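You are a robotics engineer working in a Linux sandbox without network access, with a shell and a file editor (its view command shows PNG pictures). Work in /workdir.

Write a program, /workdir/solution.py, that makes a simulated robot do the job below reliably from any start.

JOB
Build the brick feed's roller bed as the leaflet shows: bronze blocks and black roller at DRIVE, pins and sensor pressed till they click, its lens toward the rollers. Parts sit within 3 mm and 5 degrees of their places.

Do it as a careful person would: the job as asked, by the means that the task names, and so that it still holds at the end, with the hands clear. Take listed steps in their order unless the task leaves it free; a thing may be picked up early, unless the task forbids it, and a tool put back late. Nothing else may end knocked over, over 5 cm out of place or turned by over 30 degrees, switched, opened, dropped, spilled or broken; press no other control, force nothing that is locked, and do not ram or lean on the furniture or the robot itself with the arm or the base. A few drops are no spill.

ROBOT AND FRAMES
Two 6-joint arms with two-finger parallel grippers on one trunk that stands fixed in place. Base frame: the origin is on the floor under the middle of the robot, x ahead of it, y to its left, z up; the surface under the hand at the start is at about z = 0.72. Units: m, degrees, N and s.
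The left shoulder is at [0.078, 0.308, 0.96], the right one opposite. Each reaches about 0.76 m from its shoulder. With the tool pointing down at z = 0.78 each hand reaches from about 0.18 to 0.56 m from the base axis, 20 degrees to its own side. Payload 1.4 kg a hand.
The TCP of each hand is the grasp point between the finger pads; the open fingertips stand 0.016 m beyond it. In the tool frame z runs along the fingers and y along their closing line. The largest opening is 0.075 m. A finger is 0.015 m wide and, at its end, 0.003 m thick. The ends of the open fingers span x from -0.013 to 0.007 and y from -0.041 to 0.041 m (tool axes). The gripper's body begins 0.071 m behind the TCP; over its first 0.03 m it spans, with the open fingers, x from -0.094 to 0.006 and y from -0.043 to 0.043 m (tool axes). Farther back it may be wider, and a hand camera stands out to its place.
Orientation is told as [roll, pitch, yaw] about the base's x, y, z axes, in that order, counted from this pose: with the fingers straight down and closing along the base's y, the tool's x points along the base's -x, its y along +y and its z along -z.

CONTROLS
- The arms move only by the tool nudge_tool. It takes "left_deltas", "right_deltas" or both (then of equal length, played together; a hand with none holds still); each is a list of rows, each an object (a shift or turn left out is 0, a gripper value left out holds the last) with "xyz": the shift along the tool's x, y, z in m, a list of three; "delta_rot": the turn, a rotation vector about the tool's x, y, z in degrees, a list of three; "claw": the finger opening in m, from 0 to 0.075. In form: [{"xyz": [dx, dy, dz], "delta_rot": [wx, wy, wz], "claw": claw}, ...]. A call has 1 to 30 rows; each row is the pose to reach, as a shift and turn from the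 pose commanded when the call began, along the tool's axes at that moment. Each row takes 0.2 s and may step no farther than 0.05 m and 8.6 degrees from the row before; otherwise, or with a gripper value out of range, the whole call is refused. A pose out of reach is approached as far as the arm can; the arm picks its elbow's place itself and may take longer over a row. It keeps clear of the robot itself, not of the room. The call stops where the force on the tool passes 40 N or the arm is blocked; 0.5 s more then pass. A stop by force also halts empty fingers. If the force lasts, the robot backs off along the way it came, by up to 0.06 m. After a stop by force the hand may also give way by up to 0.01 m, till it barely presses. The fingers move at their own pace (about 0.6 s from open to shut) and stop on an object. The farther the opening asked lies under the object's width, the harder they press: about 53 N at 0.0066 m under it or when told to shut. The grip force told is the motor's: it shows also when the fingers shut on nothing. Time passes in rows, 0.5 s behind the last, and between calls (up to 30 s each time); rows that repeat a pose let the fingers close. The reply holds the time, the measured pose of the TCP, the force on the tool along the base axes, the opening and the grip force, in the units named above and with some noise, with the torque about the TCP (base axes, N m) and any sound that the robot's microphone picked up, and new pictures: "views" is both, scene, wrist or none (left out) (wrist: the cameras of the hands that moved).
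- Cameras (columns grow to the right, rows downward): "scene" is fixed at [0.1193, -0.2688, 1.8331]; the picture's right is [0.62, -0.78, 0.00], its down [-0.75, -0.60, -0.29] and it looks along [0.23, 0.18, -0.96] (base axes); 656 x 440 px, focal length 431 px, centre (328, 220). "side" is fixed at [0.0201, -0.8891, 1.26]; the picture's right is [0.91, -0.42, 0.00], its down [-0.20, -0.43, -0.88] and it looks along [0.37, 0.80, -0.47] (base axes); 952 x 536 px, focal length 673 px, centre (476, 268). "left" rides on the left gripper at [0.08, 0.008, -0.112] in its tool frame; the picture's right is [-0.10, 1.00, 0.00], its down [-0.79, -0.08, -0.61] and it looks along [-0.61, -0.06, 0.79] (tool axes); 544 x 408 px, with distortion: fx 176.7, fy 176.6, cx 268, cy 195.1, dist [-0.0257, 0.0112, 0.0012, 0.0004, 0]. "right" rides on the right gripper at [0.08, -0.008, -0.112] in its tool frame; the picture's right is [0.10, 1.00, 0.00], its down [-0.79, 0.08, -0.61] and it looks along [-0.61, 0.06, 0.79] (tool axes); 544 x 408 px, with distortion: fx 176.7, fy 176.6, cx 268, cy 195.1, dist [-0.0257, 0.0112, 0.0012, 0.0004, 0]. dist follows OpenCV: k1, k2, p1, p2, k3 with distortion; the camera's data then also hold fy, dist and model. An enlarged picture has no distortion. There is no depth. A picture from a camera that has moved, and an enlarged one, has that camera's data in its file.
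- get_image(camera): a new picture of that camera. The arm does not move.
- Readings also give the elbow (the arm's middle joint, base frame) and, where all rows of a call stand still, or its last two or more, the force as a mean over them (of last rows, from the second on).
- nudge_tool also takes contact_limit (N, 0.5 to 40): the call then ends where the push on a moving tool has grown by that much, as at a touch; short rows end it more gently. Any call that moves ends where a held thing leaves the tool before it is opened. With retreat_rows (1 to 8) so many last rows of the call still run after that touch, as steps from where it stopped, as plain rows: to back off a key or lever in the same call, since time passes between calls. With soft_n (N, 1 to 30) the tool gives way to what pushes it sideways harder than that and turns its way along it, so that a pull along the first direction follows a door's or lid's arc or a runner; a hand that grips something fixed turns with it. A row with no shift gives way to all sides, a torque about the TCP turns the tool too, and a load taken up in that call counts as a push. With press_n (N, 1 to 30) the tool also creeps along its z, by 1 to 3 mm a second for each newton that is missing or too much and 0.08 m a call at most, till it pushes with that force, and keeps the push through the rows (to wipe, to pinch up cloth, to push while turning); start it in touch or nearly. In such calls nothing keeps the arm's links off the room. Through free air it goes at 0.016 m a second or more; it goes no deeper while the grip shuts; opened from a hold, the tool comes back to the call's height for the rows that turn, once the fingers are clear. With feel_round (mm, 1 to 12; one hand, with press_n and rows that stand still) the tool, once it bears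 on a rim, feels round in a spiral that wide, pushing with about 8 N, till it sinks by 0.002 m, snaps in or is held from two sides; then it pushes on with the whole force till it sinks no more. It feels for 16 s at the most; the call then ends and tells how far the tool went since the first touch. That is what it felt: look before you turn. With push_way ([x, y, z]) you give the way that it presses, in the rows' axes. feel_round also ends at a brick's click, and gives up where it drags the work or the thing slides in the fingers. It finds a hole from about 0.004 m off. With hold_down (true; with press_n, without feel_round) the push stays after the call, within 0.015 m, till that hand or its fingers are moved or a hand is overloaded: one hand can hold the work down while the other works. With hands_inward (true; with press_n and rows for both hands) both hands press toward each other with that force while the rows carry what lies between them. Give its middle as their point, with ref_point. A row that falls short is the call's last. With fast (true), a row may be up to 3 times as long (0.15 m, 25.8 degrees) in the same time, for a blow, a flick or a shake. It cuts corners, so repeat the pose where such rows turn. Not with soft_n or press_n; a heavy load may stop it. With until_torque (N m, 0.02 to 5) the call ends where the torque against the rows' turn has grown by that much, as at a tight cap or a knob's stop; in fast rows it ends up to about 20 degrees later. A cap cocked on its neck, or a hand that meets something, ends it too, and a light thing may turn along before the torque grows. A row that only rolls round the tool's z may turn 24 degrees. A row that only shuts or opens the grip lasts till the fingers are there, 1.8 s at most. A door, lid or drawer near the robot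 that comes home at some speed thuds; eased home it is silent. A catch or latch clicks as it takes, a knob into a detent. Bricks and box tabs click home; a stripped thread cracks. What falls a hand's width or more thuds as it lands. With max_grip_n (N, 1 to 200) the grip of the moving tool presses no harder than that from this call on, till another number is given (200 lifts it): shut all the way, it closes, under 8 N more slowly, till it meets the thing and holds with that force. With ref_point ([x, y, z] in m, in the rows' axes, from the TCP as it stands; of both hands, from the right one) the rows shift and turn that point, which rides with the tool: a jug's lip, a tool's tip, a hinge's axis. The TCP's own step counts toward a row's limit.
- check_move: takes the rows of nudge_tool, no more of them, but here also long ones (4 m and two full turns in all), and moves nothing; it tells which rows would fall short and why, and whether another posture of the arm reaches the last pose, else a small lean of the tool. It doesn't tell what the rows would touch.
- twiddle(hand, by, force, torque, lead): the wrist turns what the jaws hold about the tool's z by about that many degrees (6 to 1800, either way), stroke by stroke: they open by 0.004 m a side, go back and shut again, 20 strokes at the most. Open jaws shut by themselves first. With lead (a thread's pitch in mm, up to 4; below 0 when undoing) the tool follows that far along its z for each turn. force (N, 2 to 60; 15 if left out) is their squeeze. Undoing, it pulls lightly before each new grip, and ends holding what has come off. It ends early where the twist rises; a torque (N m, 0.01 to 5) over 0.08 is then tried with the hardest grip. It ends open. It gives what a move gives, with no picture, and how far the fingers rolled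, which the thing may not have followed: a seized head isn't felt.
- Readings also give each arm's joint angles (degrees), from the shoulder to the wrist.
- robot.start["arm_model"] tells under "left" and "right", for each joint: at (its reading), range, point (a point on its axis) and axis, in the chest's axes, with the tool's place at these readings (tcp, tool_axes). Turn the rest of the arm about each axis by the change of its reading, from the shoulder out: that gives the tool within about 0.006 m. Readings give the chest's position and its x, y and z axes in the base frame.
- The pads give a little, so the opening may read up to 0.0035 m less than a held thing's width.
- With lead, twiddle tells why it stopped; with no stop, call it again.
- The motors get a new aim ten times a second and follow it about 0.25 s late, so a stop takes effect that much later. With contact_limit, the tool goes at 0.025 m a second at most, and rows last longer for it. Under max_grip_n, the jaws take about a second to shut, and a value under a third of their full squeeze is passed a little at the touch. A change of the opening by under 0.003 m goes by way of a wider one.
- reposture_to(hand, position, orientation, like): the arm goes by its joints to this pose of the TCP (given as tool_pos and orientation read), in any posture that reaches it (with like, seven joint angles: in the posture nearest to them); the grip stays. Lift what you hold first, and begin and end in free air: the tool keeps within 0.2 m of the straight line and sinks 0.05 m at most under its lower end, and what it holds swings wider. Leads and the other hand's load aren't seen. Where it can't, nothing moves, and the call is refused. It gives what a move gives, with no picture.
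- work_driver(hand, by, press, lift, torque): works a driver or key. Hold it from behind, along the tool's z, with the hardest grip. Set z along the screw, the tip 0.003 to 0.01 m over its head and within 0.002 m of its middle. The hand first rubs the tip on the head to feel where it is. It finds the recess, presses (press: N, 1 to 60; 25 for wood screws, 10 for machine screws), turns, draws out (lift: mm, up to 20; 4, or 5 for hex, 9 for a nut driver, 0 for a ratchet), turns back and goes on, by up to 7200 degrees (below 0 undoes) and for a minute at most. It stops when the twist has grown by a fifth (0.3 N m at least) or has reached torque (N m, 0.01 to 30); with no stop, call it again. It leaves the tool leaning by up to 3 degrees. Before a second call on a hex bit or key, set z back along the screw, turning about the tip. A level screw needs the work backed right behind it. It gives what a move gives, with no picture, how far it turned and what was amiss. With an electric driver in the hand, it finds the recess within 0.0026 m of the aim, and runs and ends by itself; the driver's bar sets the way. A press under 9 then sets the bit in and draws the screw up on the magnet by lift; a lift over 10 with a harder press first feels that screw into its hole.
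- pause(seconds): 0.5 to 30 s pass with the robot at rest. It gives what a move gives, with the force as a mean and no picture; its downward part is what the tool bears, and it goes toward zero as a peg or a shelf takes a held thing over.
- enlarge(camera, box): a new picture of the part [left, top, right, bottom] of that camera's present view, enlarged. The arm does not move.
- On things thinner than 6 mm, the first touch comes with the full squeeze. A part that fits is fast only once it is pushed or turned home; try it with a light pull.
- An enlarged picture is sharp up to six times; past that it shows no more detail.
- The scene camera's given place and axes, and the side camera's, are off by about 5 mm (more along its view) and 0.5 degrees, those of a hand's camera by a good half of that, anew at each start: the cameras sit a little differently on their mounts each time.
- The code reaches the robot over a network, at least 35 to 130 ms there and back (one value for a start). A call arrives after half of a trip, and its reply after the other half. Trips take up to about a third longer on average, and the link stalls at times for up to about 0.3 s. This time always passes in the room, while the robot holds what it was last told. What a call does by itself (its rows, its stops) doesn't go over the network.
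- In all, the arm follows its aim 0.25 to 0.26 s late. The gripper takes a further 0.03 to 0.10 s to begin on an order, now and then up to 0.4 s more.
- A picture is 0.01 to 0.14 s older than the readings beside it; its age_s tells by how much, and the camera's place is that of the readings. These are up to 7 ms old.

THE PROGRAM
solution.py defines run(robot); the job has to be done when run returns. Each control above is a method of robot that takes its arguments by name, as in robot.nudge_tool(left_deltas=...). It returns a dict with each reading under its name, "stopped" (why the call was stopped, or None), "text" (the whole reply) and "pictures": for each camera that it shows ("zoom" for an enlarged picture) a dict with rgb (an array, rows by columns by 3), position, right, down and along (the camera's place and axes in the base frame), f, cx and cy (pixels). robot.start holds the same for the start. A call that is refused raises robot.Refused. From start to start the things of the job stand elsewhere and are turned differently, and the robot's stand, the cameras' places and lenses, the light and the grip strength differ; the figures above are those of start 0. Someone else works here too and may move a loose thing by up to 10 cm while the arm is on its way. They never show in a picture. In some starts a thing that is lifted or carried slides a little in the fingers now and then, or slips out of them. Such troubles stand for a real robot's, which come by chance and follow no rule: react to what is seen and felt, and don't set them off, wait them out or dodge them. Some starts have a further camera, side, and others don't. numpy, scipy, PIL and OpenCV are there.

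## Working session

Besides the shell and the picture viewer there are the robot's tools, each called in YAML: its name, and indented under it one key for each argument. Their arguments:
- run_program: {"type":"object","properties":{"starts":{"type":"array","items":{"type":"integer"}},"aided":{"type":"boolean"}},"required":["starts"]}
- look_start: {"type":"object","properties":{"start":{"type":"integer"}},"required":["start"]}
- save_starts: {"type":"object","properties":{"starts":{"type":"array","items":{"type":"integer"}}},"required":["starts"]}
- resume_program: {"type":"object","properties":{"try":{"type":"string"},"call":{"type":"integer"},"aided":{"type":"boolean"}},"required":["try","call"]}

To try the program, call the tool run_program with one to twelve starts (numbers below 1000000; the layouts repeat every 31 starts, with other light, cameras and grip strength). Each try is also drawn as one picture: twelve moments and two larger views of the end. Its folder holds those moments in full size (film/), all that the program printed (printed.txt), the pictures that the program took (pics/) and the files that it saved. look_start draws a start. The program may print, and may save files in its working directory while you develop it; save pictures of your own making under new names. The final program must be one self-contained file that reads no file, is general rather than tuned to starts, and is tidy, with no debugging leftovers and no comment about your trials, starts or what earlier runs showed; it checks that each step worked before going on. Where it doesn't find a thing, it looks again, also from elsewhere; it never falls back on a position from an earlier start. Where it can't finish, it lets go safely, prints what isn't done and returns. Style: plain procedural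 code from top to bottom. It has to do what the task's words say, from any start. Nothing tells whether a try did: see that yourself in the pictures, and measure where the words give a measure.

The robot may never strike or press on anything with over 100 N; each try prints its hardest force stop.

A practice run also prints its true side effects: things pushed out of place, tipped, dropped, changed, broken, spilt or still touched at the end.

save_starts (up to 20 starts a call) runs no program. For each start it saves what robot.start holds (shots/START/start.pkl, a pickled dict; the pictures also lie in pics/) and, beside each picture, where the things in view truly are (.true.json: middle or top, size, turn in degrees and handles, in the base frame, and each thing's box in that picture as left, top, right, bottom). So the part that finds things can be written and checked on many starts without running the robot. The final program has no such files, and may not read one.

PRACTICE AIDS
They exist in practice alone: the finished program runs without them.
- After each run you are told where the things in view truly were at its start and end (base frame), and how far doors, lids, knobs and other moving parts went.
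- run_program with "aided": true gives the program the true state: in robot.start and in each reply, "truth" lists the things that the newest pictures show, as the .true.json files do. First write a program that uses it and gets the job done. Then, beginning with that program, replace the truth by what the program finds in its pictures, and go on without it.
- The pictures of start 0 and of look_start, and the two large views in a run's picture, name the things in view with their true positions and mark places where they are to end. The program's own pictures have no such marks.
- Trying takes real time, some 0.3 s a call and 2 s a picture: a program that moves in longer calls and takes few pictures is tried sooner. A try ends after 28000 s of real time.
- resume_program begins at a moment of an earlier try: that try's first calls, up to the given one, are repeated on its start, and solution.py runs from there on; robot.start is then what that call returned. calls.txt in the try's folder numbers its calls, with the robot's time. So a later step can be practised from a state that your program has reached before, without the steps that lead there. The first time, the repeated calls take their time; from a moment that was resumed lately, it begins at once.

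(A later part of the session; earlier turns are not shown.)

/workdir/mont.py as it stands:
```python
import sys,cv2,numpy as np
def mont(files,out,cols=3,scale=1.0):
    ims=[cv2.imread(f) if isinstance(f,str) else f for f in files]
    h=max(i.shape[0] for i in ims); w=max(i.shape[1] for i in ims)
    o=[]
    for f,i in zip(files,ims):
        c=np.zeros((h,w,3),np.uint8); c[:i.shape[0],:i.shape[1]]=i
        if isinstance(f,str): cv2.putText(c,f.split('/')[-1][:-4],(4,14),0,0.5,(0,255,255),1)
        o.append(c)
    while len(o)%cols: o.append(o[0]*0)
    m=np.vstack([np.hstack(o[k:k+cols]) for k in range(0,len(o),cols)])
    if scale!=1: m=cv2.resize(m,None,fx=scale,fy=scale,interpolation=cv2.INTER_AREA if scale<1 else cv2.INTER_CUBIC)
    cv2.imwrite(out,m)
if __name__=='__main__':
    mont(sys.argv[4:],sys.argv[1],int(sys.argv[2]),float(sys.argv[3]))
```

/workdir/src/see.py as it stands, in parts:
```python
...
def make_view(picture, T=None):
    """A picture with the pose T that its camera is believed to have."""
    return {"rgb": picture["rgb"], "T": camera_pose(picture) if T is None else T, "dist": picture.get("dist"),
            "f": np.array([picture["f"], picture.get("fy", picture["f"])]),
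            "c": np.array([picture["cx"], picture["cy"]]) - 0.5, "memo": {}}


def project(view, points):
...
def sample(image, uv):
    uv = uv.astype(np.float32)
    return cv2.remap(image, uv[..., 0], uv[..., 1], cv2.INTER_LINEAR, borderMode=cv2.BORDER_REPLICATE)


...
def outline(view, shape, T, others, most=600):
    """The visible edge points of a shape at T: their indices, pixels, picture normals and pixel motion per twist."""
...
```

run_program:
  starts: [0,1,2,4,5,6,7,8,9,11,13,16]
  aided: true

```text
start 0: the program crashed; ended at 13 s after 22 calls; force stops 0; side effects: none; picture: runs/008_start0/film.png
truly, at the start (base frame, m): bronze bearing block middle [0.24, 0.061, 0.733], turned -116.0 degrees; bronze bearing block middle [0.237, -0.058, 0.733], turned -6.0 degrees; nylon bearing block middle [0.423, 0.152, 0.733], turned 148.0 degrees; nylon bearing block middle [0.468, 0.108, 0.733], turned -89.0 degrees; nylon bearing block middle [0.626, 0.165, 0.733], turned 20.0 degrees; nylon bearing block middle [0.542, 0.14, 0.733], turned -119.0 degrees; nylon bearing block middle [0.582, 0.13, 0.733], turned 90.0 degrees; nylon bearing block middle [0.746, 0.074, 0.733], turned -31.0 degrees; drive roller middle [0.41, -0.431, 0.74], turned 180.0 degrees; steel roller middle [0.477, -0.425, 0.74], turned 180.0 degrees; steel roller middle [0.543, -0.425, 0.74], turned 180.0 degrees; steel roller middle [0.61, -0.425, 0.74], turned 180.0 degrees; keeper bar middle [0.528, 0.055, 0.733], turned 1.0 degrees; keeper bar middle [0.51, 0.009, 0.733], turned 0.0 degrees; lock pin middle [0.318, 0.028, 0.728], turned 123.0 degrees; lock pin middle [0.299, -0.035, 0.728], turned 86.0 degrees
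truly, at the end (base frame, m): bronze bearing block middle [0.24, 0.061, 0.733], turned -116.0 degrees; bronze bearing block middle [0.237, -0.058, 0.733], turned -6.0 degrees; nylon bearing block middle [0.423, 0.152, 0.733], turned 148.0 degrees; nylon bearing block middle [0.468, 0.108, 0.733], turned -89.0 degrees; nylon bearing block middle [0.626, 0.165, 0.733], turned 20.0 degrees; nylon bearing block middle [0.542, 0.14, 0.733], turned -119.0 degrees; nylon bearing block middle [0.582, 0.13, 0.733], turned 90.0 degrees; nylon bearing block middle [0.746, 0.074, 0.733], turned -31.0 degrees; drive roller middle [0.41, -0.431, 0.74], turned 180.0 degrees; steel roller middle [0.477, -0.425, 0.74], turned 180.0 degrees; steel roller middle [0.543, -0.425, 0.74], turned 180.0 degrees; steel roller middle [0.61, -0.425, 0.74], turned 180.0 degrees; keeper bar middle [0.528, 0.055, 0.733], turned 1.0 degrees; keeper bar middle [0.51, 0.009, 0.733], turned 0.0 degrees; lock pin middle [0.318, 0.028, 0.728], turned 123.0 degrees; lock pin middle [0.299, -0.035, 0.728], turned 86.0 degrees
Traceback (most recent call last):
  File "solution.py", line 409, in run
    D['fingers'].append((h,H,z[h+'_width'],r['pictures'][h],z['pictures']['zoom']))
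                             ~^^^^^^^^^^^^
KeyError: 'left_width'

start 1: the program crashed; ended at 16 s after 21 calls; force stops 0; side effects: none; picture: runs/008_start1/film.png
truly, at the start (base frame, m): bronze bearing block middle [0.32, 0.269, 0.733], turned -133.0 degrees; bronze bearing block middle [0.379, 0.286, 0.733], turned 64.0 degrees; nylon bearing block middle [0.446, 0.321, 0.733], turned -122.0 degrees; nylon bearing block middle [0.48, 0.247, 0.733], turned -108.0 degrees; nylon bearing block middle [0.644, 0.335, 0.733], turned -79.0 degrees; nylon bearing block middle [0.501, 0.307, 0.733], turned 72.0 degrees; nylon bearing block middle [0.705, 0.319, 0.733], turned -13.0 degrees; nylon bearing block middle [0.768, 0.25, 0.733], turned 100.0 degrees; drive roller middle [0.41, -0.281, 0.74], turned 180.0 degrees; steel roller middle [0.477, -0.275, 0.74], turned 180.0 degrees; steel roller middle [0.543, -0.275, 0.74], turned 180.0 degrees; steel roller middle [0.61, -0.275, 0.74], turned 180.0 degrees; keeper bar middle [0.51, 0.205, 0.733], turned 0.0 degrees; keeper bar middle [0.51, 0.159, 0.733], turned 0.0 degrees; lock pin middle [0.293, 0.056, 0.728], turned 120.0 degrees; lock pin middle [0.419, 0.011, 0.728], turned 25.0 degrees
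truly, at the end (base frame, m): bronze bearing block middle [0.32, 0.269, 0.733], turned -133.0 degrees; bronze bearing block middle [0.379, 0.286, 0.733], turned 64.0 degrees; nylon bearing block middle [0.446, 0.321, 0.733], turned -122.0 degrees; nylon bearing block middle [0.48, 0.247, 0.733], turned -108.0 degrees; nylon bearing block middle [0.644, 0.335, 0.733], turned -79.0 degrees; nylon bearing block middle [0.501, 0.307, 0.733], turned 72.0 degrees; nylon bearing block middle [0.705, 0.319, 0.733], turned -13.0 degrees; nylon bearing block middle [0.768, 0.25, 0.733], turned 100.0 degrees; drive roller middle [0.41, -0.281, 0.74], turned 180.0 degrees; steel roller middle [0.477, -0.275, 0.74], turned 180.0 degrees; steel roller middle [0.543, -0.275, 0.74], turned 180.0 degrees; steel roller middle [0.61, -0.275, 0.74], turned 180.0 degrees; keeper bar middle [0.51, 0.205, 0.733], turned 0.0 degrees; keeper bar middle [0.51, 0.159, 0.733], turned 0.0 degrees; lock pin middle [0.293, 0.056, 0.728], turned 120.0 degrees; lock pin middle [0.419, 0.011, 0.728], turned 25.0 degrees
Traceback (most recent call last):
  File "solution.py", line 409, in run
    D['fingers'].append((h,H,z[h+'_width'],r['pictures'][h],z['pictures']['zoom']))
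                             ~^^^^^^^^^^^^
KeyError: 'left_width'

start 2: the program crashed; ended at 12 s after 19 calls; force stops 0; side effects: none; picture: runs/008_start2/film.png
truly, at the start (base frame, m): bronze bearing block middle [0.369, 0.157, 0.733], turned 122.0 degrees; bronze bearing block middle [0.353, 0.209, 0.733], turned 8.0 degrees; nylon bearing block middle [0.53, 0.245, 0.733], turned 106.0 degrees; nylon bearing block middle [0.499, 0.196, 0.733], turned -131.0 degrees; nylon bearing block middle [0.606, 0.296, 0.733], turned 64.0 degrees; nylon bearing block middle [0.616, 0.219, 0.733], turned -118.0 degrees; nylon bearing block middle [0.667, 0.297, 0.733], turned 73.0 degrees; nylon bearing block middle [0.695, 0.211, 0.733], turned -75.0 degrees; drive roller middle [0.46, -0.331, 0.74], turned 180.0 degrees; steel roller middle [0.527, -0.325, 0.74], turned 180.0 degrees; steel roller middle [0.593, -0.325, 0.74], turned 180.0 degrees; steel roller middle [0.66, -0.325, 0.74], turned 180.0 degrees; keeper bar middle [0.555, 0.15, 0.733], turned 1.0 degrees; keeper bar middle [0.56, 0.109, 0.733], turned 0.0 degrees; lock pin middle [0.471, 0.067, 0.728], turned 177.0 degrees; lock pin middle [0.326, -0.01, 0.728], turned -112.0 degrees
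truly, at the end (base frame, m): bronze bearing block middle [0.369, 0.157, 0.733], turned 122.0 degrees; bronze bearing block middle [0.353, 0.209, 0.733], turned 8.0 degrees; nylon bearing block middle [0.53, 0.245, 0.733], turned 106.0 degrees; nylon bearing block middle [0.499, 0.196, 0.733], turned -131.0 degrees; nylon bearing block middle [0.606, 0.296, 0.733], turned 64.0 degrees; nylon bearing block middle [0.616, 0.219, 0.733], turned -118.0 degrees; nylon bearing block middle [0.667, 0.297, 0.733], turned 73.0 degrees; nylon bearing block middle [0.695, 0.211, 0.733], turned -75.0 degrees; drive roller middle [0.46, -0.331, 0.74], turned 180.0 degrees; steel roller middle [0.527, -0.325, 0.74], turned 180.0 degrees; steel roller middle [0.593, -0.325, 0.74], turned 180.0 degrees; steel roller middle [0.66, -0.325, 0.74], turned 180.0 degrees; keeper bar middle [0.555, 0.15, 0.733], turned 1.0 degrees; keeper bar middle [0.56, 0.109, 0.733], turned 0.0 degrees; lock pin middle [0.471, 0.067, 0.728], turned 177.0 degrees; lock pin middle [0.326, -0.01, 0.728], turned -112.0 degrees
Traceback (most recent call last):
  File "solution.py", line 409, in run
    D['fingers'].append((h,H,z[h+'_width'],r['pictures'][h],z['pictures']['zoom']))
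                             ~^^^^^^^^^^^^
KeyError: 'left_width'

start 4: the program crashed; ended at 16 s after 21 calls; force stops 0; side effects: none; picture: runs/008_start4/film.png
truly, at the start (base frame, m): bronze bearing block middle [0.304, 0.136, 0.733], turned -117.0 degrees; bronze bearing block middle [0.458, 0.159, 0.733], turned -111.0 degrees; nylon bearing block middle [0.398, 0.169, 0.733], turned -89.0 degrees; nylon bearing block middle [0.522, 0.2, 0.733], turned -79.0 degrees; nylon bearing block middle [0.621, 0.23, 0.733], turned -120.0 degrees; nylon bearing block middle [0.596, 0.178, 0.733], turned -87.0 degrees; nylon bearing block middle [0.704, 0.23, 0.733], turned -8.0 degrees; nylon bearing block middle [0.764, 0.142, 0.733], turned -107.0 degrees; drive roller middle [0.46, -0.381, 0.74], turned 180.0 degrees; steel roller middle [0.527, -0.375, 0.74], turned 180.0 degrees; steel roller middle [0.593, -0.375, 0.74], turned 180.0 degrees; steel roller middle [0.66, -0.375, 0.74], turned 180.0 degrees; keeper bar middle [0.536, 0.104, 0.733], turned 1.0 degrees; keeper bar middle [0.56, 0.059, 0.733], turned 0.0 degrees; lock pin middle [0.353, -0.065, 0.728], turned -22.0 degrees; lock pin middle [0.445, -0.087, 0.743], turned -169.0 degrees
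truly, at the end (base frame, m): bronze bearing block middle [0.304, 0.136, 0.733], turned -117.0 degrees; bronze bearing block middle [0.458, 0.159, 0.733], turned -111.0 degrees; nylon bearing block middle [0.398, 0.169, 0.733], turned -89.0 degrees; nylon bearing block middle [0.522, 0.2, 0.733], turned -79.0 degrees; nylon bearing block middle [0.621, 0.23, 0.733], turned -120.0 degrees; nylon bearing block middle [0.596, 0.178, 0.733], turned -87.0 degrees; nylon bearing block middle [0.704, 0.23, 0.733], turned -8.0 degrees; nylon bearing block middle [0.764, 0.142, 0.733], turned -107.0 degrees; drive roller middle [0.46, -0.381, 0.74], turned 180.0 degrees; steel roller middle [0.527, -0.375, 0.74], turned 180.0 degrees; steel roller middle [0.593, -0.375, 0.74], turned 180.0 degrees; steel roller middle [0.66, -0.375, 0.74], turned 180.0 degrees; keeper bar middle [0.536, 0.104, 0.733], turned 1.0 degrees; keeper bar middle [0.56, 0.059, 0.733], turned 0.0 degrees; lock pin middle [0.353, -0.065, 0.728], turned -22.0 degrees; lock pin middle [0.445, -0.087, 0.743], turned -169.0 degrees
Traceback (most recent call last):
  File "solution.py", line 409, in run
    D['fingers'].append((h,H,z[h+'_width'],r['pictures'][h],z['pictures']['zoom']))
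                             ~^^^^^^^^^^^^
KeyError: 'left_width'

start 5: the program crashed; ended at 15 s after 19 calls; force stops 0; side effects: none; picture: runs/008_start5/film.png
truly, at the start (base frame, m): bronze bearing block middle [0.37, 0.114, 0.733], turned 22.0 degrees; bronze bearing block middle [0.363, 0.031, 0.733], turned -136.0 degrees; nylon bearing block middle [0.446, 0.146, 0.733], turned 26.0 degrees; nylon bearing block middle [0.497, 0.121, 0.733], turned 91.0 degrees; nylon bearing block middle [0.541, 0.154, 0.733], turned -93.0 degrees; nylon bearing block middle [0.601, 0.115, 0.733], turned -23.0 degrees; nylon bearing block middle [0.714, 0.228, 0.733], turned 130.0 degrees; nylon bearing block middle [0.553, 0.105, 0.733], turned -67.0 degrees; drive roller middle [0.46, -0.431, 0.74], turned 180.0 degrees; steel roller middle [0.527, -0.425, 0.74], turned 180.0 degrees; steel roller middle [0.593, -0.425, 0.74], turned 180.0 degrees; steel roller middle [0.66, -0.425, 0.74], turned 180.0 degrees; keeper bar middle [0.56, 0.055, 0.733], turned 0.0 degrees; keeper bar middle [0.541, 0.006, 0.733], turned -2.0 degrees; lock pin middle [0.352, -0.081, 0.728], turned -52.0 degrees; lock pin middle [0.342, -0.113, 0.728], turned 89.0 degrees
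truly, at the end (base frame, m): bronze bearing block middle [0.37, 0.114, 0.733], turned 22.0 degrees; bronze bearing block middle [0.363, 0.031, 0.733], turned -136.0 degrees; nylon bearing block middle [0.446, 0.146, 0.733], turned 26.0 degrees; nylon bearing block middle [0.497, 0.121, 0.733], turned 91.0 degrees; nylon bearing block middle [0.541, 0.154, 0.733], turned -93.0 degrees; nylon bearing block middle [0.601, 0.115, 0.733], turned -23.0 degrees; nylon bearing block middle [0.714, 0.228, 0.733], turned 130.0 degrees; nylon bearing block middle [0.553, 0.105, 0.733], turned -67.0 degrees; drive roller middle [0.46, -0.431, 0.74], turned 180.0 degrees; steel roller middle [0.527, -0.425, 0.74], turned 180.0 degrees; steel roller middle [0.593, -0.425, 0.74], turned 180.0 degrees; steel roller middle [0.66, -0.425, 0.74], turned 180.0 degrees; keeper bar middle [0.56, 0.055, 0.733], turned 0.0 degrees; keeper bar middle [0.541, 0.006, 0.733], turned -2.0 degrees; lock pin middle [0.352, -0.081, 0.728], turned -52.0 degrees; lock pin middle [0.342, -0.113, 0.728], turned 89.0 degrees
Traceback (most recent call last):
  File "solution.py", line 409, in run
    D['fingers'].append((h,H,z[h+'_width'],r['pictures'][h],z['pictures']['zoom']))
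                             ~^^^^^^^^^^^^
KeyError: 'left_width'

start 6: the program crashed; ended at 13 s after 17 calls; force stops 0; side effects: none; picture: runs/008_start6/film.png
truly, at the start (base frame, m): bronze bearing block middle [0.224, 0.197, 0.733], turned 161.0 degrees; bronze bearing block middle [0.329, 0.221, 0.733], turned -126.0 degrees; nylon bearing block middle [0.54, 0.266, 0.733], turned 22.0 degrees; nylon bearing block middle [0.506, 0.21, 0.733], turned -92.0 degrees; nylon bearing block middle [0.697, 0.293, 0.733], turned -125.0 degrees; nylon bearing block middle [0.616, 0.232, 0.733], turned -21.0 degrees; nylon bearing block middle [0.609, 0.297, 0.733], turned 146.0 degrees; nylon bearing block middle [0.682, 0.2, 0.733], turned -24.0 degrees; drive roller middle [0.46, -0.331, 0.74], turned 180.0 degrees; steel roller middle [0.527, -0.325, 0.74], turned 180.0 degrees; steel roller middle [0.593, -0.325, 0.74], turned 180.0 degrees; steel roller middle [0.66, -0.325, 0.74], turned 180.0 degrees; keeper bar middle [0.56, 0.155, 0.733], turned 0.0 degrees; keeper bar middle [0.56, 0.109, 0.733], turned 0.0 degrees; lock pin middle [0.357, -0.004, 0.728], turned -147.0 degrees; lock pin middle [0.428, 0.073, 0.728], turned -106.0 degrees
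truly, at the end (base frame, m): bronze bearing block middle [0.224, 0.197, 0.733], turned 161.0 degrees; bronze bearing block middle [0.329, 0.221, 0.733], turned -126.0 degrees; nylon bearing block middle [0.54, 0.266, 0.733], turned 22.0 degrees; nylon bearing block middle [0.506, 0.21, 0.733], turned -92.0 degrees; nylon bearing block middle [0.697, 0.293, 0.733], turned -125.0 degrees; nylon bearing block middle [0.616, 0.232, 0.733], turned -21.0 degrees; nylon bearing block middle [0.609, 0.297, 0.733], turned 146.0 degrees; nylon bearing block middle [0.682, 0.2, 0.733], turned -24.0 degrees; drive roller middle [0.46, -0.331, 0.74], turned 180.0 degrees; steel roller middle [0.527, -0.325, 0.74], turned 180.0 degrees; steel roller middle [0.593, -0.325, 0.74], turned 180.0 degrees; steel roller middle [0.66, -0.325, 0.74], turned 180.0 degrees; keeper bar middle [0.56, 0.155, 0.733], turned 0.0 degrees; keeper bar middle [0.56, 0.109, 0.733], turned 0.0 degrees; lock pin middle [0.357, -0.004, 0.728], turned -147.0 degrees; lock pin middle [0.428, 0.073, 0.728], turned -106.0 degrees
Traceback (most recent call last):
  File "solution.py", line 409, in run
    D['fingers'].append((h,H,z[h+'_width'],r['pictures'][h],z['pictures']['zoom']))
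                             ~^^^^^^^^^^^^
KeyError: 'left_width'

start 7: the program crashed; ended at 14 s after 20 calls; force stops 0; side effects: none; picture: runs/008_start7/film.png
truly, at the start (base frame, m): bronze bearing block middle [0.301, 0.058, 0.733], turned -106.0 degrees; bronze bearing block middle [0.245, 0.023, 0.733], turned 9.0 degrees; nylon bearing block middle [0.336, 0.007, 0.733], turned -71.0 degrees; nylon bearing block middle [0.353, 0.068, 0.733], turned -154.0 degrees; nylon bearing block middle [0.492, 0.125, 0.733], turned -83.0 degrees; nylon bearing block middle [0.427, 0.07, 0.733], turned 42.0 degrees; nylon bearing block middle [0.611, 0.159, 0.733], turned -173.0 degrees; nylon bearing block middle [0.599, 0.062, 0.733], turned 15.0 degrees; drive roller middle [0.41, -0.481, 0.74], turned 180.0 degrees; steel roller middle [0.477, -0.475, 0.74], turned 180.0 degrees; steel roller middle [0.543, -0.475, 0.74], turned 180.0 degrees; steel roller middle [0.61, -0.475, 0.74], turned 180.0 degrees; keeper bar middle [0.51, 0.005, 0.733], turned 0.0 degrees; keeper bar middle [0.51, -0.041, 0.733], turned 0.0 degrees; lock pin middle [0.32, -0.082, 0.728], turned 82.0 degrees; lock pin middle [0.238, -0.151, 0.728], turned 75.0 degrees
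truly, at the end (base frame, m): bronze bearing block middle [0.301, 0.058, 0.733], turned -106.0 degrees; bronze bearing block middle [0.245, 0.023, 0.733], turned 9.0 degrees; nylon bearing block middle [0.336, 0.007, 0.733], turned -71.0 degrees; nylon bearing block middle [0.353, 0.068, 0.733], turned -154.0 degrees; nylon bearing block middle [0.492, 0.125, 0.733], turned -83.0 degrees; nylon bearing block middle [0.427, 0.07, 0.733], turned 42.0 degrees; nylon bearing block middle [0.611, 0.159, 0.733], turned -173.0 degrees; nylon bearing block middle [0.599, 0.062, 0.733], turned 15.0 degrees; drive roller middle [0.41, -0.481, 0.74], turned 180.0 degrees; steel roller middle [0.477, -0.475, 0.74], turned 180.0 degrees; steel roller middle [0.543, -0.475, 0.74], turned 180.0 degrees; steel roller middle [0.61, -0.475, 0.74], turned 180.0 degrees; keeper bar middle [0.51, 0.005, 0.733], turned 0.0 degrees; keeper bar middle [0.51, -0.041, 0.733], turned 0.0 degrees; lock pin middle [0.32, -0.082, 0.728], turned 82.0 degrees; lock pin middle [0.238, -0.151, 0.728], turned 75.0 degrees
Traceback (most recent call last):
  File "solution.py", line 409, in run
    D['fingers'].append((h,H,z[h+'_width'],r['pictures'][h],z['pictures']['zoom']))
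                             ~^^^^^^^^^^^^
KeyError: 'left_width'

start 8: the program crashed; ended at 15 s after 21 calls; force stops 0; side effects: none; picture: runs/008_start8/film.png
truly, at the start (base frame, m): bronze bearing block middle [0.331, 0.186, 0.733], turned -106.0 degrees; bronze bearing block middle [0.287, 0.09, 0.733], turned -85.0 degrees; nylon bearing block middle [0.57, 0.212, 0.733], turned -103.0 degrees; nylon bearing block middle [0.386, 0.168, 0.733], turned 22.0 degrees; nylon bearing block middle [0.683, 0.286, 0.733], turned -2.0 degrees; nylon bearing block middle [0.552, 0.163, 0.733], turned 77.0 degrees; nylon bearing block middle [0.768, 0.14, 0.733], turned -127.0 degrees; nylon bearing block middle [0.606, 0.165, 0.733], turned 24.0 degrees; drive roller middle [0.41, -0.381, 0.74], turned 180.0 degrees; steel roller middle [0.477, -0.375, 0.74], turned 180.0 degrees; steel roller middle [0.543, -0.375, 0.74], turned 180.0 degrees; steel roller middle [0.61, -0.375, 0.74], turned 180.0 degrees; keeper bar middle [0.527, 0.105, 0.733], turned 1.0 degrees; keeper bar middle [0.51, 0.059, 0.733], turned 0.0 degrees; lock pin middle [0.347, 0.076, 0.728], turned -96.0 degrees; lock pin middle [0.327, 0.013, 0.728], turned 137.0 degrees
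truly, at the end (base frame, m): bronze bearing block middle [0.331, 0.186, 0.733], turned -106.0 degrees; bronze bearing block middle [0.287, 0.09, 0.733], turned -85.0 degrees; nylon bearing block middle [0.57, 0.212, 0.733], turned -103.0 degrees; nylon bearing block middle [0.386, 0.168, 0.733], turned 22.0 degrees; nylon bearing block middle [0.683, 0.286, 0.733], turned -2.0 degrees; nylon bearing block middle [0.552, 0.163, 0.733], turned 77.0 degrees; nylon bearing block middle [0.768, 0.14, 0.733], turned -127.0 degrees; nylon bearing block middle [0.606, 0.165, 0.733], turned 24.0 degrees; drive roller middle [0.41, -0.381, 0.74], turned 180.0 degrees; steel roller middle [0.477, -0.375, 0.74], turned 180.0 degrees; steel roller middle [0.543, -0.375, 0.74], turned 180.0 degrees; steel roller middle [0.61, -0.375, 0.74], turned 180.0 degrees; keeper bar middle [0.527, 0.105, 0.733], turned 1.0 degrees; keeper bar middle [0.51, 0.059, 0.733], turned 0.0 degrees; lock pin middle [0.347, 0.076, 0.728], turned -96.0 degrees; lock pin middle [0.327, 0.013, 0.728], turned 137.0 degrees
Traceback (most recent call last):
  File "solution.py", line 409, in run
    D['fingers'].append((h,H,z[h+'_width'],r['pictures'][h],z['pictures']['zoom']))
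                             ~^^^^^^^^^^^^
KeyError: 'left_width'

start 9: the program crashed; ended at 12 s after 17 calls; force stops 0; side effects: none; picture: runs/008_start9/film.png
truly, at the start (base frame, m): bronze bearing block middle [0.346, 0.271, 0.733], turned -79.0 degrees; bronze bearing block middle [0.302, 0.217, 0.733], turned -165.0 degrees; nylon bearing block middle [0.572, 0.36, 0.733], turned 46.0 degrees; nylon bearing block middle [0.486, 0.309, 0.733], turned -93.0 degrees; nylon bearing block middle [0.652, 0.256, 0.733], turned -121.0 degrees; nylon bearing block middle [0.554, 0.257, 0.733], turned -85.0 degrees; nylon bearing block middle [0.675, 0.346, 0.733], turned 85.0 degrees; nylon bearing block middle [0.559, 0.307, 0.733], turned -78.0 degrees; drive roller middle [0.41, -0.281, 0.74], turned 180.0 degrees; steel roller middle [0.477, -0.275, 0.74], turned 180.0 degrees; steel roller middle [0.543, -0.275, 0.74], turned 180.0 degrees; steel roller middle [0.61, -0.275, 0.74], turned 180.0 degrees; keeper bar middle [0.51, 0.205, 0.733], turned 0.0 degrees; keeper bar middle [0.51, 0.159, 0.733], turned 0.0 degrees; lock pin middle [0.294, 0.131, 0.728], turned 143.0 degrees; lock pin middle [0.278, 0.005, 0.728], turned 139.0 degrees
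truly, at the end (base frame, m): bronze bearing block middle [0.346, 0.271, 0.733], turned -79.0 degrees; bronze bearing block middle [0.302, 0.217, 0.733], turned -165.0 degrees; nylon bearing block middle [0.572, 0.36, 0.733], turned 46.0 degrees; nylon bearing block middle [0.486, 0.309, 0.733], turned -93.0 degrees; nylon bearing block middle [0.652, 0.256, 0.733], turned -121.0 degrees; nylon bearing block middle [0.554, 0.257, 0.733], turned -85.0 degrees; nylon bearing block middle [0.675, 0.346, 0.733], turned 85.0 degrees; nylon bearing block middle [0.559, 0.307, 0.733], turned -78.0 degrees; drive roller middle [0.41, -0.281, 0.74], turned 180.0 degrees; steel roller middle [0.477, -0.275, 0.74], turned 180.0 degrees; steel roller middle [0.543, -0.275, 0.74], turned 180.0 degrees; steel roller middle [0.61, -0.275, 0.74], turned 180.0 degrees; keeper bar middle [0.51, 0.205, 0.733], turned 0.0 degrees; keeper bar middle [0.51, 0.159, 0.733], turned 0.0 degrees; lock pin middle [0.294, 0.131, 0.728], turned 143.0 degrees; lock pin middle [0.278, 0.005, 0.728], turned 139.0 degrees
Traceback (most recent call last):
  File "solution.py", line 409, in run
    D['fingers'].append((h,H,z[h+'_width'],r['pictures'][h],z['pictures']['zoom']))
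                             ~^^^^^^^^^^^^
KeyError: 'left_width'

start 11: the program crashed; ended at 16 s after 22 calls; force stops 0; side effects: none; picture: runs/008_start11/film.png
truly, at the start (base frame, m): bronze bearing block middle [0.42, 0.235, 0.733], turned -150.0 degrees; bronze bearing block middle [0.359, 0.204, 0.733], turned 86.0 degrees; nylon bearing block middle [0.548, 0.262, 0.733], turned -74.0 degrees; nylon bearing block middle [0.485, 0.218, 0.733], turned -80.0 degrees; nylon bearing block middle [0.66, 0.256, 0.733], turned -11.0 degrees; nylon bearing block middle [0.599, 0.213, 0.733], turned -165.0 degrees; nylon bearing block middle [0.794, 0.211, 0.733], turned -140.0 degrees; nylon bearing block middle [0.659, 0.204, 0.733], turned -99.0 degrees; drive roller middle [0.461, -0.331, 0.74], turned -180.0 degrees; steel roller middle [0.528, -0.325, 0.74], turned 180.0 degrees; steel roller middle [0.593, -0.325, 0.74], turned -180.0 degrees; steel roller middle [0.66, -0.325, 0.74], turned -180.0 degrees; keeper bar middle [0.552, 0.155, 0.733], turned 4.0 degrees; keeper bar middle [0.56, 0.109, 0.733], turned 0.0 degrees; lock pin middle [0.325, 0.118, 0.728], turned 144.0 degrees; lock pin middle [0.343, 0.01, 0.728], turned 162.0 degrees
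truly, at the end (base frame, m): bronze bearing block middle [0.42, 0.235, 0.733], turned -150.0 degrees; bronze bearing block middle [0.359, 0.204, 0.733], turned 86.0 degrees; nylon bearing block middle [0.548, 0.262, 0.733], turned -74.0 degrees; nylon bearing block middle [0.485, 0.218, 0.733], turned -80.0 degrees; nylon bearing block middle [0.66, 0.256, 0.733], turned -11.0 degrees; nylon bearing block middle [0.599, 0.213, 0.733], turned -165.0 degrees; nylon bearing block middle [0.794, 0.211, 0.733], turned -140.0 degrees; nylon bearing block middle [0.659, 0.204, 0.733], turned -99.0 degrees; drive roller middle [0.461, -0.331, 0.74], turned -180.0 degrees; steel roller middle [0.528, -0.325, 0.74], turned 180.0 degrees; steel roller middle [0.593, -0.325, 0.74], turned -180.0 degrees; steel roller middle [0.66, -0.325, 0.74], turned -180.0 degrees; keeper bar middle [0.552, 0.155, 0.733], turned 4.0 degrees; keeper bar middle [0.56, 0.109, 0.733], turned 0.0 degrees; lock pin middle [0.325, 0.118, 0.728], turned 144.0 degrees; lock pin middle [0.343, 0.01, 0.728], turned 162.0 degrees
Traceback (most recent call last):
  File "solution.py", line 409, in run
    D['fingers'].append((h,H,z[h+'_width'],r['pictures'][h],z['pictures']['zoom']))
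                             ~^^^^^^^^^^^^
KeyError: 'left_width'

start 13: the program crashed; ended at 15 s after 24 calls; force stops 0; side effects: none; picture: runs/008_start13/film.png
truly, at the start (base frame, m): bronze bearing block middle [0.243, 0.051, 0.733], turned 77.0 degrees; bronze bearing block middle [0.293, 0.068, 0.733], turned -101.0 degrees; nylon bearing block middle [0.358, 0.174, 0.733], turned 57.0 degrees; nylon bearing block middle [0.49, 0.131, 0.733], turned -106.0 degrees; nylon bearing block middle [0.633, 0.151, 0.733], turned -105.0 degrees; nylon bearing block middle [0.579, 0.121, 0.733], turned -89.0 degrees; nylon bearing block middle [0.644, 0.246, 0.733], turned -136.0 degrees; nylon bearing block middle [0.686, 0.05, 0.733], turned -60.0 degrees; drive roller middle [0.41, -0.431, 0.74], turned 180.0 degrees; steel roller middle [0.477, -0.425, 0.74], turned 180.0 degrees; steel roller middle [0.543, -0.425, 0.74], turned 180.0 degrees; steel roller middle [0.61, -0.425, 0.74], turned 180.0 degrees; keeper bar middle [0.49, 0.053, 0.733], turned 5.0 degrees; keeper bar middle [0.517, 0.01, 0.733], turned 0.0 degrees; lock pin middle [0.319, 0.013, 0.728], turned 156.0 degrees; lock pin middle [0.314, -0.073, 0.728], turned -47.0 degrees
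truly, at the end (base frame, m): bronze bearing block middle [0.243, 0.051, 0.733], turned 77.0 degrees; bronze bearing block middle [0.293, 0.068, 0.733], turned -101.0 degrees; nylon bearing block middle [0.358, 0.174, 0.733], turned 57.0 degrees; nylon bearing block middle [0.49, 0.131, 0.733], turned -106.0 degrees; nylon bearing block middle [0.633, 0.151, 0.733], turned -105.0 degrees; nylon bearing block middle [0.579, 0.121, 0.733], turned -89.0 degrees; nylon bearing block middle [0.644, 0.246, 0.733], turned -136.0 degrees; nylon bearing block middle [0.686, 0.05, 0.733], turned -60.0 degrees; drive roller middle [0.41, -0.431, 0.74], turned 180.0 degrees; steel roller middle [0.477, -0.425, 0.74], turned 180.0 degrees; steel roller middle [0.543, -0.425, 0.74], turned 180.0 degrees; steel roller middle [0.61, -0.425, 0.74], turned 180.0 degrees; keeper bar middle [0.49, 0.053, 0.733], turned 5.0 degrees; keeper bar middle [0.517, 0.01, 0.733], turned 0.0 degrees; lock pin middle [0.319, 0.013, 0.728], turned 156.0 degrees; lock pin middle [0.314, -0.073, 0.728], turned -47.0 degrees
Traceback (most recent call last):
  File "solution.py", line 409, in run
    D['fingers'].append((h,H,z[h+'_width'],r['pictures'][h],z['pictures']['zoom']))
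                             ~^^^^^^^^^^^^
KeyError: 'left_width'

start 16: the program crashed; ended at 14 s after 18 calls; force stops 0; side effects: none; picture: runs/008_start16/film.png
truly, at the start (base frame, m): bronze bearing block middle [0.347, 0.078, 0.733], turned -76.0 degrees; bronze bearing block middle [0.396, 0.062, 0.733], turned -102.0 degrees; nylon bearing block middle [0.473, 0.11, 0.733], turned 100.0 degrees; nylon bearing block middle [0.601, 0.057, 0.733], turned 84.0 degrees; nylon bearing block middle [0.634, 0.117, 0.733], turned 68.0 degrees; nylon bearing block middle [0.54, 0.108, 0.733], turned -37.0 degrees; nylon bearing block middle [0.579, 0.234, 0.733], turned -167.0 degrees; nylon bearing block middle [0.697, -0.028, 0.733], turned 75.0 degrees; drive roller middle [0.41, -0.481, 0.74], turned 180.0 degrees; steel roller middle [0.477, -0.475, 0.74], turned 180.0 degrees; steel roller middle [0.543, -0.475, 0.74], turned 180.0 degrees; steel roller middle [0.61, -0.475, 0.74], turned 180.0 degrees; keeper bar middle [0.51, 0.005, 0.733], turned 0.0 degrees; keeper bar middle [0.51, -0.041, 0.733], turned 0.0 degrees; lock pin middle [0.3, -0.186, 0.728], turned -147.0 degrees; lock pin middle [0.347, -0.179, 0.728], turned 19.0 degrees
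truly, at the end (base frame, m): bronze bearing block middle [0.347, 0.078, 0.733], turned -76.0 degrees; bronze bearing block middle [0.396, 0.062, 0.733], turned -102.0 degrees; nylon bearing block middle [0.473, 0.11, 0.733], turned 100.0 degrees; nylon bearing block middle [0.601, 0.057, 0.733], turned 84.0 degrees; nylon bearing block middle [0.634, 0.117, 0.733], turned 68.0 degrees; nylon bearing block middle [0.54, 0.108, 0.733], turned -37.0 degrees; nylon bearing block middle [0.579, 0.234, 0.733], turned -167.0 degrees; nylon bearing block middle [0.697, -0.028, 0.733], turned 75.0 degrees; drive roller middle [0.41, -0.481, 0.74], turned 180.0 degrees; steel roller middle [0.477, -0.475, 0.74], turned 180.0 degrees; steel roller middle [0.543, -0.475, 0.74], turned 180.0 degrees; steel roller middle [0.61, -0.475, 0.74], turned 180.0 degrees; keeper bar middle [0.51, 0.005, 0.733], turned 0.0 degrees; keeper bar middle [0.51, -0.041, 0.733], turned 0.0 degrees; lock pin middle [0.3, -0.186, 0.728], turned -147.0 degrees; lock pin middle [0.347, -0.179, 0.728], turned 19.0 degrees
Traceback (most recent call last):
  File "solution.py", line 409, in run
    D['fingers'].append((h,H,z[h+'_width'],r['pictures'][h],z['pictures']['zoom']))
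                             ~^^^^^^^^^^^^
KeyError: 'left_width'
```

```bash
cd /workdir; ls runs; du -sh runs; df -h /workdir | tail -1
```

```text
002_start3
003_start3
004_start3
005_start17
005_start3
006_start17
006_start3
007_start3
008_start0
008_start1
008_start11
008_start13
008_start16
008_start2
008_start4
008_start5
008_start6
008_start7
008_start8
008_start9
1.7G	runs
/dev/vda        252G  3.1G   79G   4% /
```

```bash
cd /workdir && cat > dev.py <<'E'
import json,pickle,glob,sys,time,os
for _f in ('geo','see','arm','things','survey'):
    if os.path.exists(f'/workdir/src/{_f}.py'): exec(compile(open(f'/workdir/src/{_f}.py').read(),f'src/{_f}.py','exec'))
from mont import mont
np.set_printoptions(suppress=True,linewidth=200,precision=2)
def loadp(f):
    c=json.load(open(f[:-4]+'.json')); c['rgb']=cv2.imread(f)[:,:,::-1].copy(); return c
def load(f): return make_view(loadp(f))
def draw(view,things,others=(),scale=1.5,col=(0,0,255),im=None,gamma=1):
    if im is None: im=cv2.resize((255*(view['rgb'][:,:,::-1]/255.)**gamma).astype(np.uint8),None,fx=scale,fy=scale,interpolation=cv2.INTER_CUBIC)
    for k,(s,T) in enumerate(things):
        l=outline(view,s,T,list(others)+[t for j,t in enumerate(things) if j!=k],3000)
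        for u in l['uv']:
            x,y=np.round((u+.5)*scale-.5).astype(int); im[y,x]=col
    return im
STARTS=[0,1,2,4,5,6,7,8,9,11,13,16]
E
cat >> src/see.py <<'E'


def stitch(tiles):
    """One view from enlarged pictures of a camera that stood still."""
    views = [make_view(tile) for tile in tiles]
    T, f = views[0]["T"], views[0]["f"]
    maps = [np.diag([*f, 1]) @ T[:3, :3].T @ v["T"][:3, :3] @ np.linalg.inv([[v["f"][0], 0, v["c"][0]], [0, v["f"][1], v["c"][1]], [0, 0, 1]])
            for v in views]
    h, w = views[0]["rgb"].shape[:2]
    corners = np.vstack([cv2.perspectiveTransform(np.float64([[(0, 0), (w - 1, h - 1)]]), H)[0] for H in maps])
    low = corners.min(0)
    size = tuple(np.ceil(corners.max(0) - low).astype(int))
    inside = np.pad(np.ones((h - 4, w - 4), np.float32), 2)
    total, weight = 0.0, 1e-6
    for v, H in zip(views, maps):
        H = np.array([[1, 0, -low[0]], [0, 1, -low[1]], [0, 0, 1]]) @ H
        share = cv2.warpPerspective(inside, H, size)[..., None]
        total, weight = total + share * cv2.warpPerspective(v["rgb"], H, size, flags=cv2.INTER_CUBIC), weight + share
    return {"rgb": np.round(total / weight).astype(np.uint8), "T": T, "f": f, "c": -low, "dist": None, "memo": {}}
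E
cat > t.py <<'E'
exec(open('dev.py').read())
ims=[]
for s in STARTS:
    fs=sorted(glob.glob(f'runs/008_start{s}/pics/*_zoom.png'))[:-1]
    v=stitch([loadp(f) for f in fs]); pickle.dump(v,open(f'/tmp/sv{s}.pkl','wb'))
    g=np.stack(np.meshgrid(np.arange(0.5,-0.65,-0.002),np.arange(0.85,0.15,-0.002)),-1)[...,::-1]
    o=sample(v['rgb'],project(v,np.dstack([g,np.full(g.shape[:2],0.72)])))
    print(s,len(fs),v['rgb'].shape,v['f'],v['T'][:3,3]); ims.append(o[:,:,::-1].copy())
mont(ims,'pics/a.png',3)
E
python3 t.py
```

```text
0 16 (1735, 2144, 3) [1725.1 1725.1] [ 0.12 -0.27  1.83]
1 14 (1759, 1943, 3) [1785. 1785.] [0.59 0.29 1.78]
2 13 (1687, 2188, 3) [1702.2 1702.2] [ 0.22 -0.2   1.81]
4 14 (1687, 2143, 3) [1809.4 1809.4] [0.26 0.05 1.87]
5 12 (1743, 1944, 3) [2417.8 2417.8] [0.43 0.06 2.24]
6 11 (1568, 1944, 3) [1678.4 1678.4] [ 0.16 -0.17  1.89]
7 14 (1695, 2295, 3) [2139.9 2139.9] [ 0.18 -0.03  1.89]
8 14 (1507, 2312, 3) [1675.8 1675.8] [ 0.5  -0.07  1.86]
9 11 (1724, 1943, 3) [1570.1 1570.1] [0.15 0.17 1.8 ]
11 15 (1571, 2259, 3) [2417.8 2417.8] [0.01 0.08 2.13]
13 17 (1715, 2235, 3) [2417.8 2417.8] [-0.02 -0.4   2.15]
16 12 (1296, 2223, 3) [2417.8 2417.8] [-0.03 -0.01  2.18]
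```

View /workdir/pics/a.png

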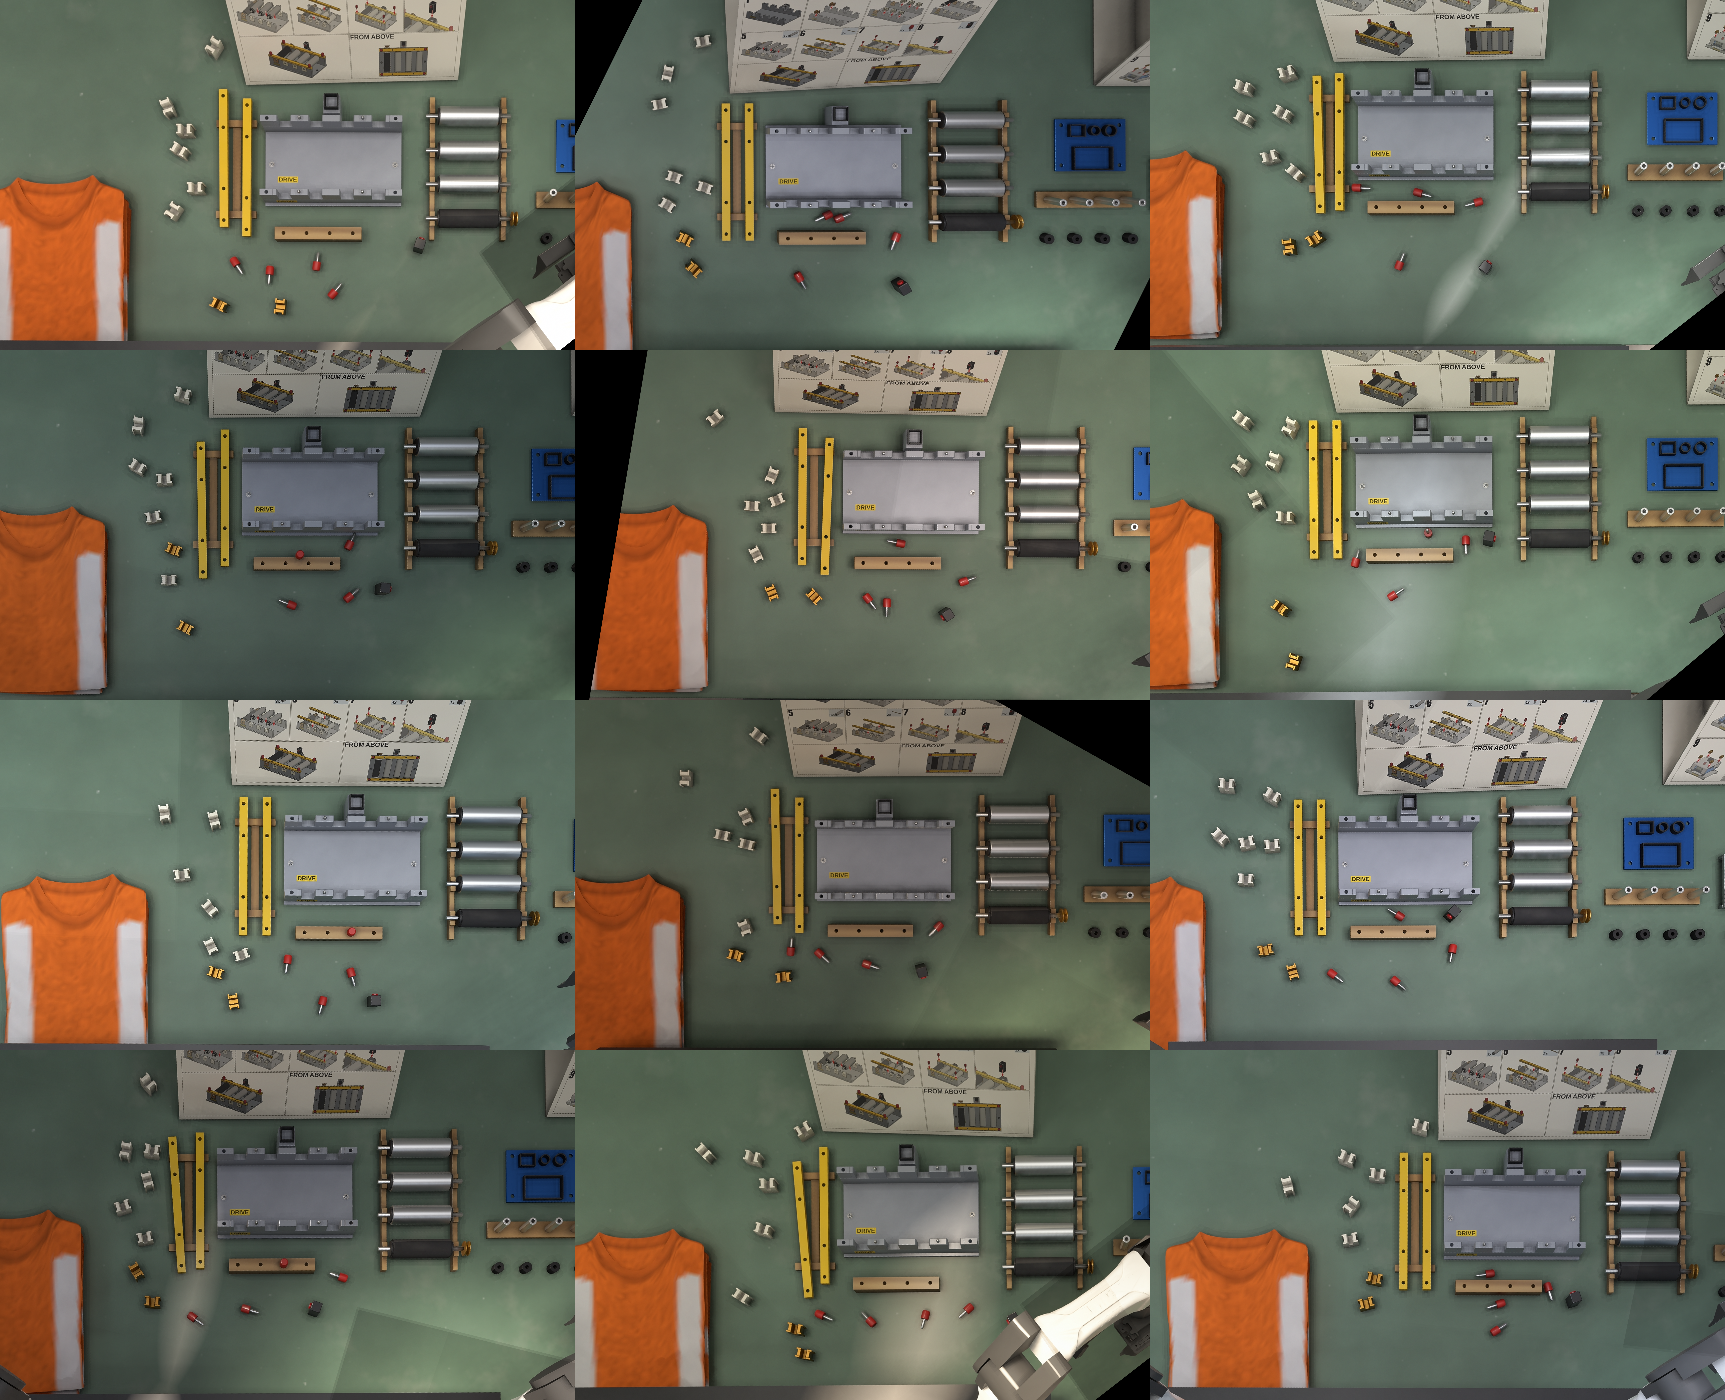

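```bash
cd /workdir && cat > t.py <<'E'
exec(open('dev.py').read())
ims=[]
for s,F in ((1,(.52,-.01)),(2,(.57,-.06)),(4,(.57,-.11)),(5,(.57,-.16)),(6,(.57,-.06)),(9,(.52,-.01)),(16,(.52,-.21)),(8,(.52,-.11))):
    v=pickle.load(open(f'/tmp/sv{s}.pkl','rb'))
    g=np.stack(np.meshgrid(F[1]+np.arange(0.19,-0.17,-0.0005),F[0]+np.arange(-0.05,-0.19,-0.0005)),-1)[...,::-1]
    o=sample(v['rgb'],project(v,np.dstack([g,np.full(g.shape[:2],0.72)])))
    ims.append(o[:,:,::-1].copy())
mont(ims,'pics/a.png',2)
E
python3 t.py
```

```text
(no output)
```

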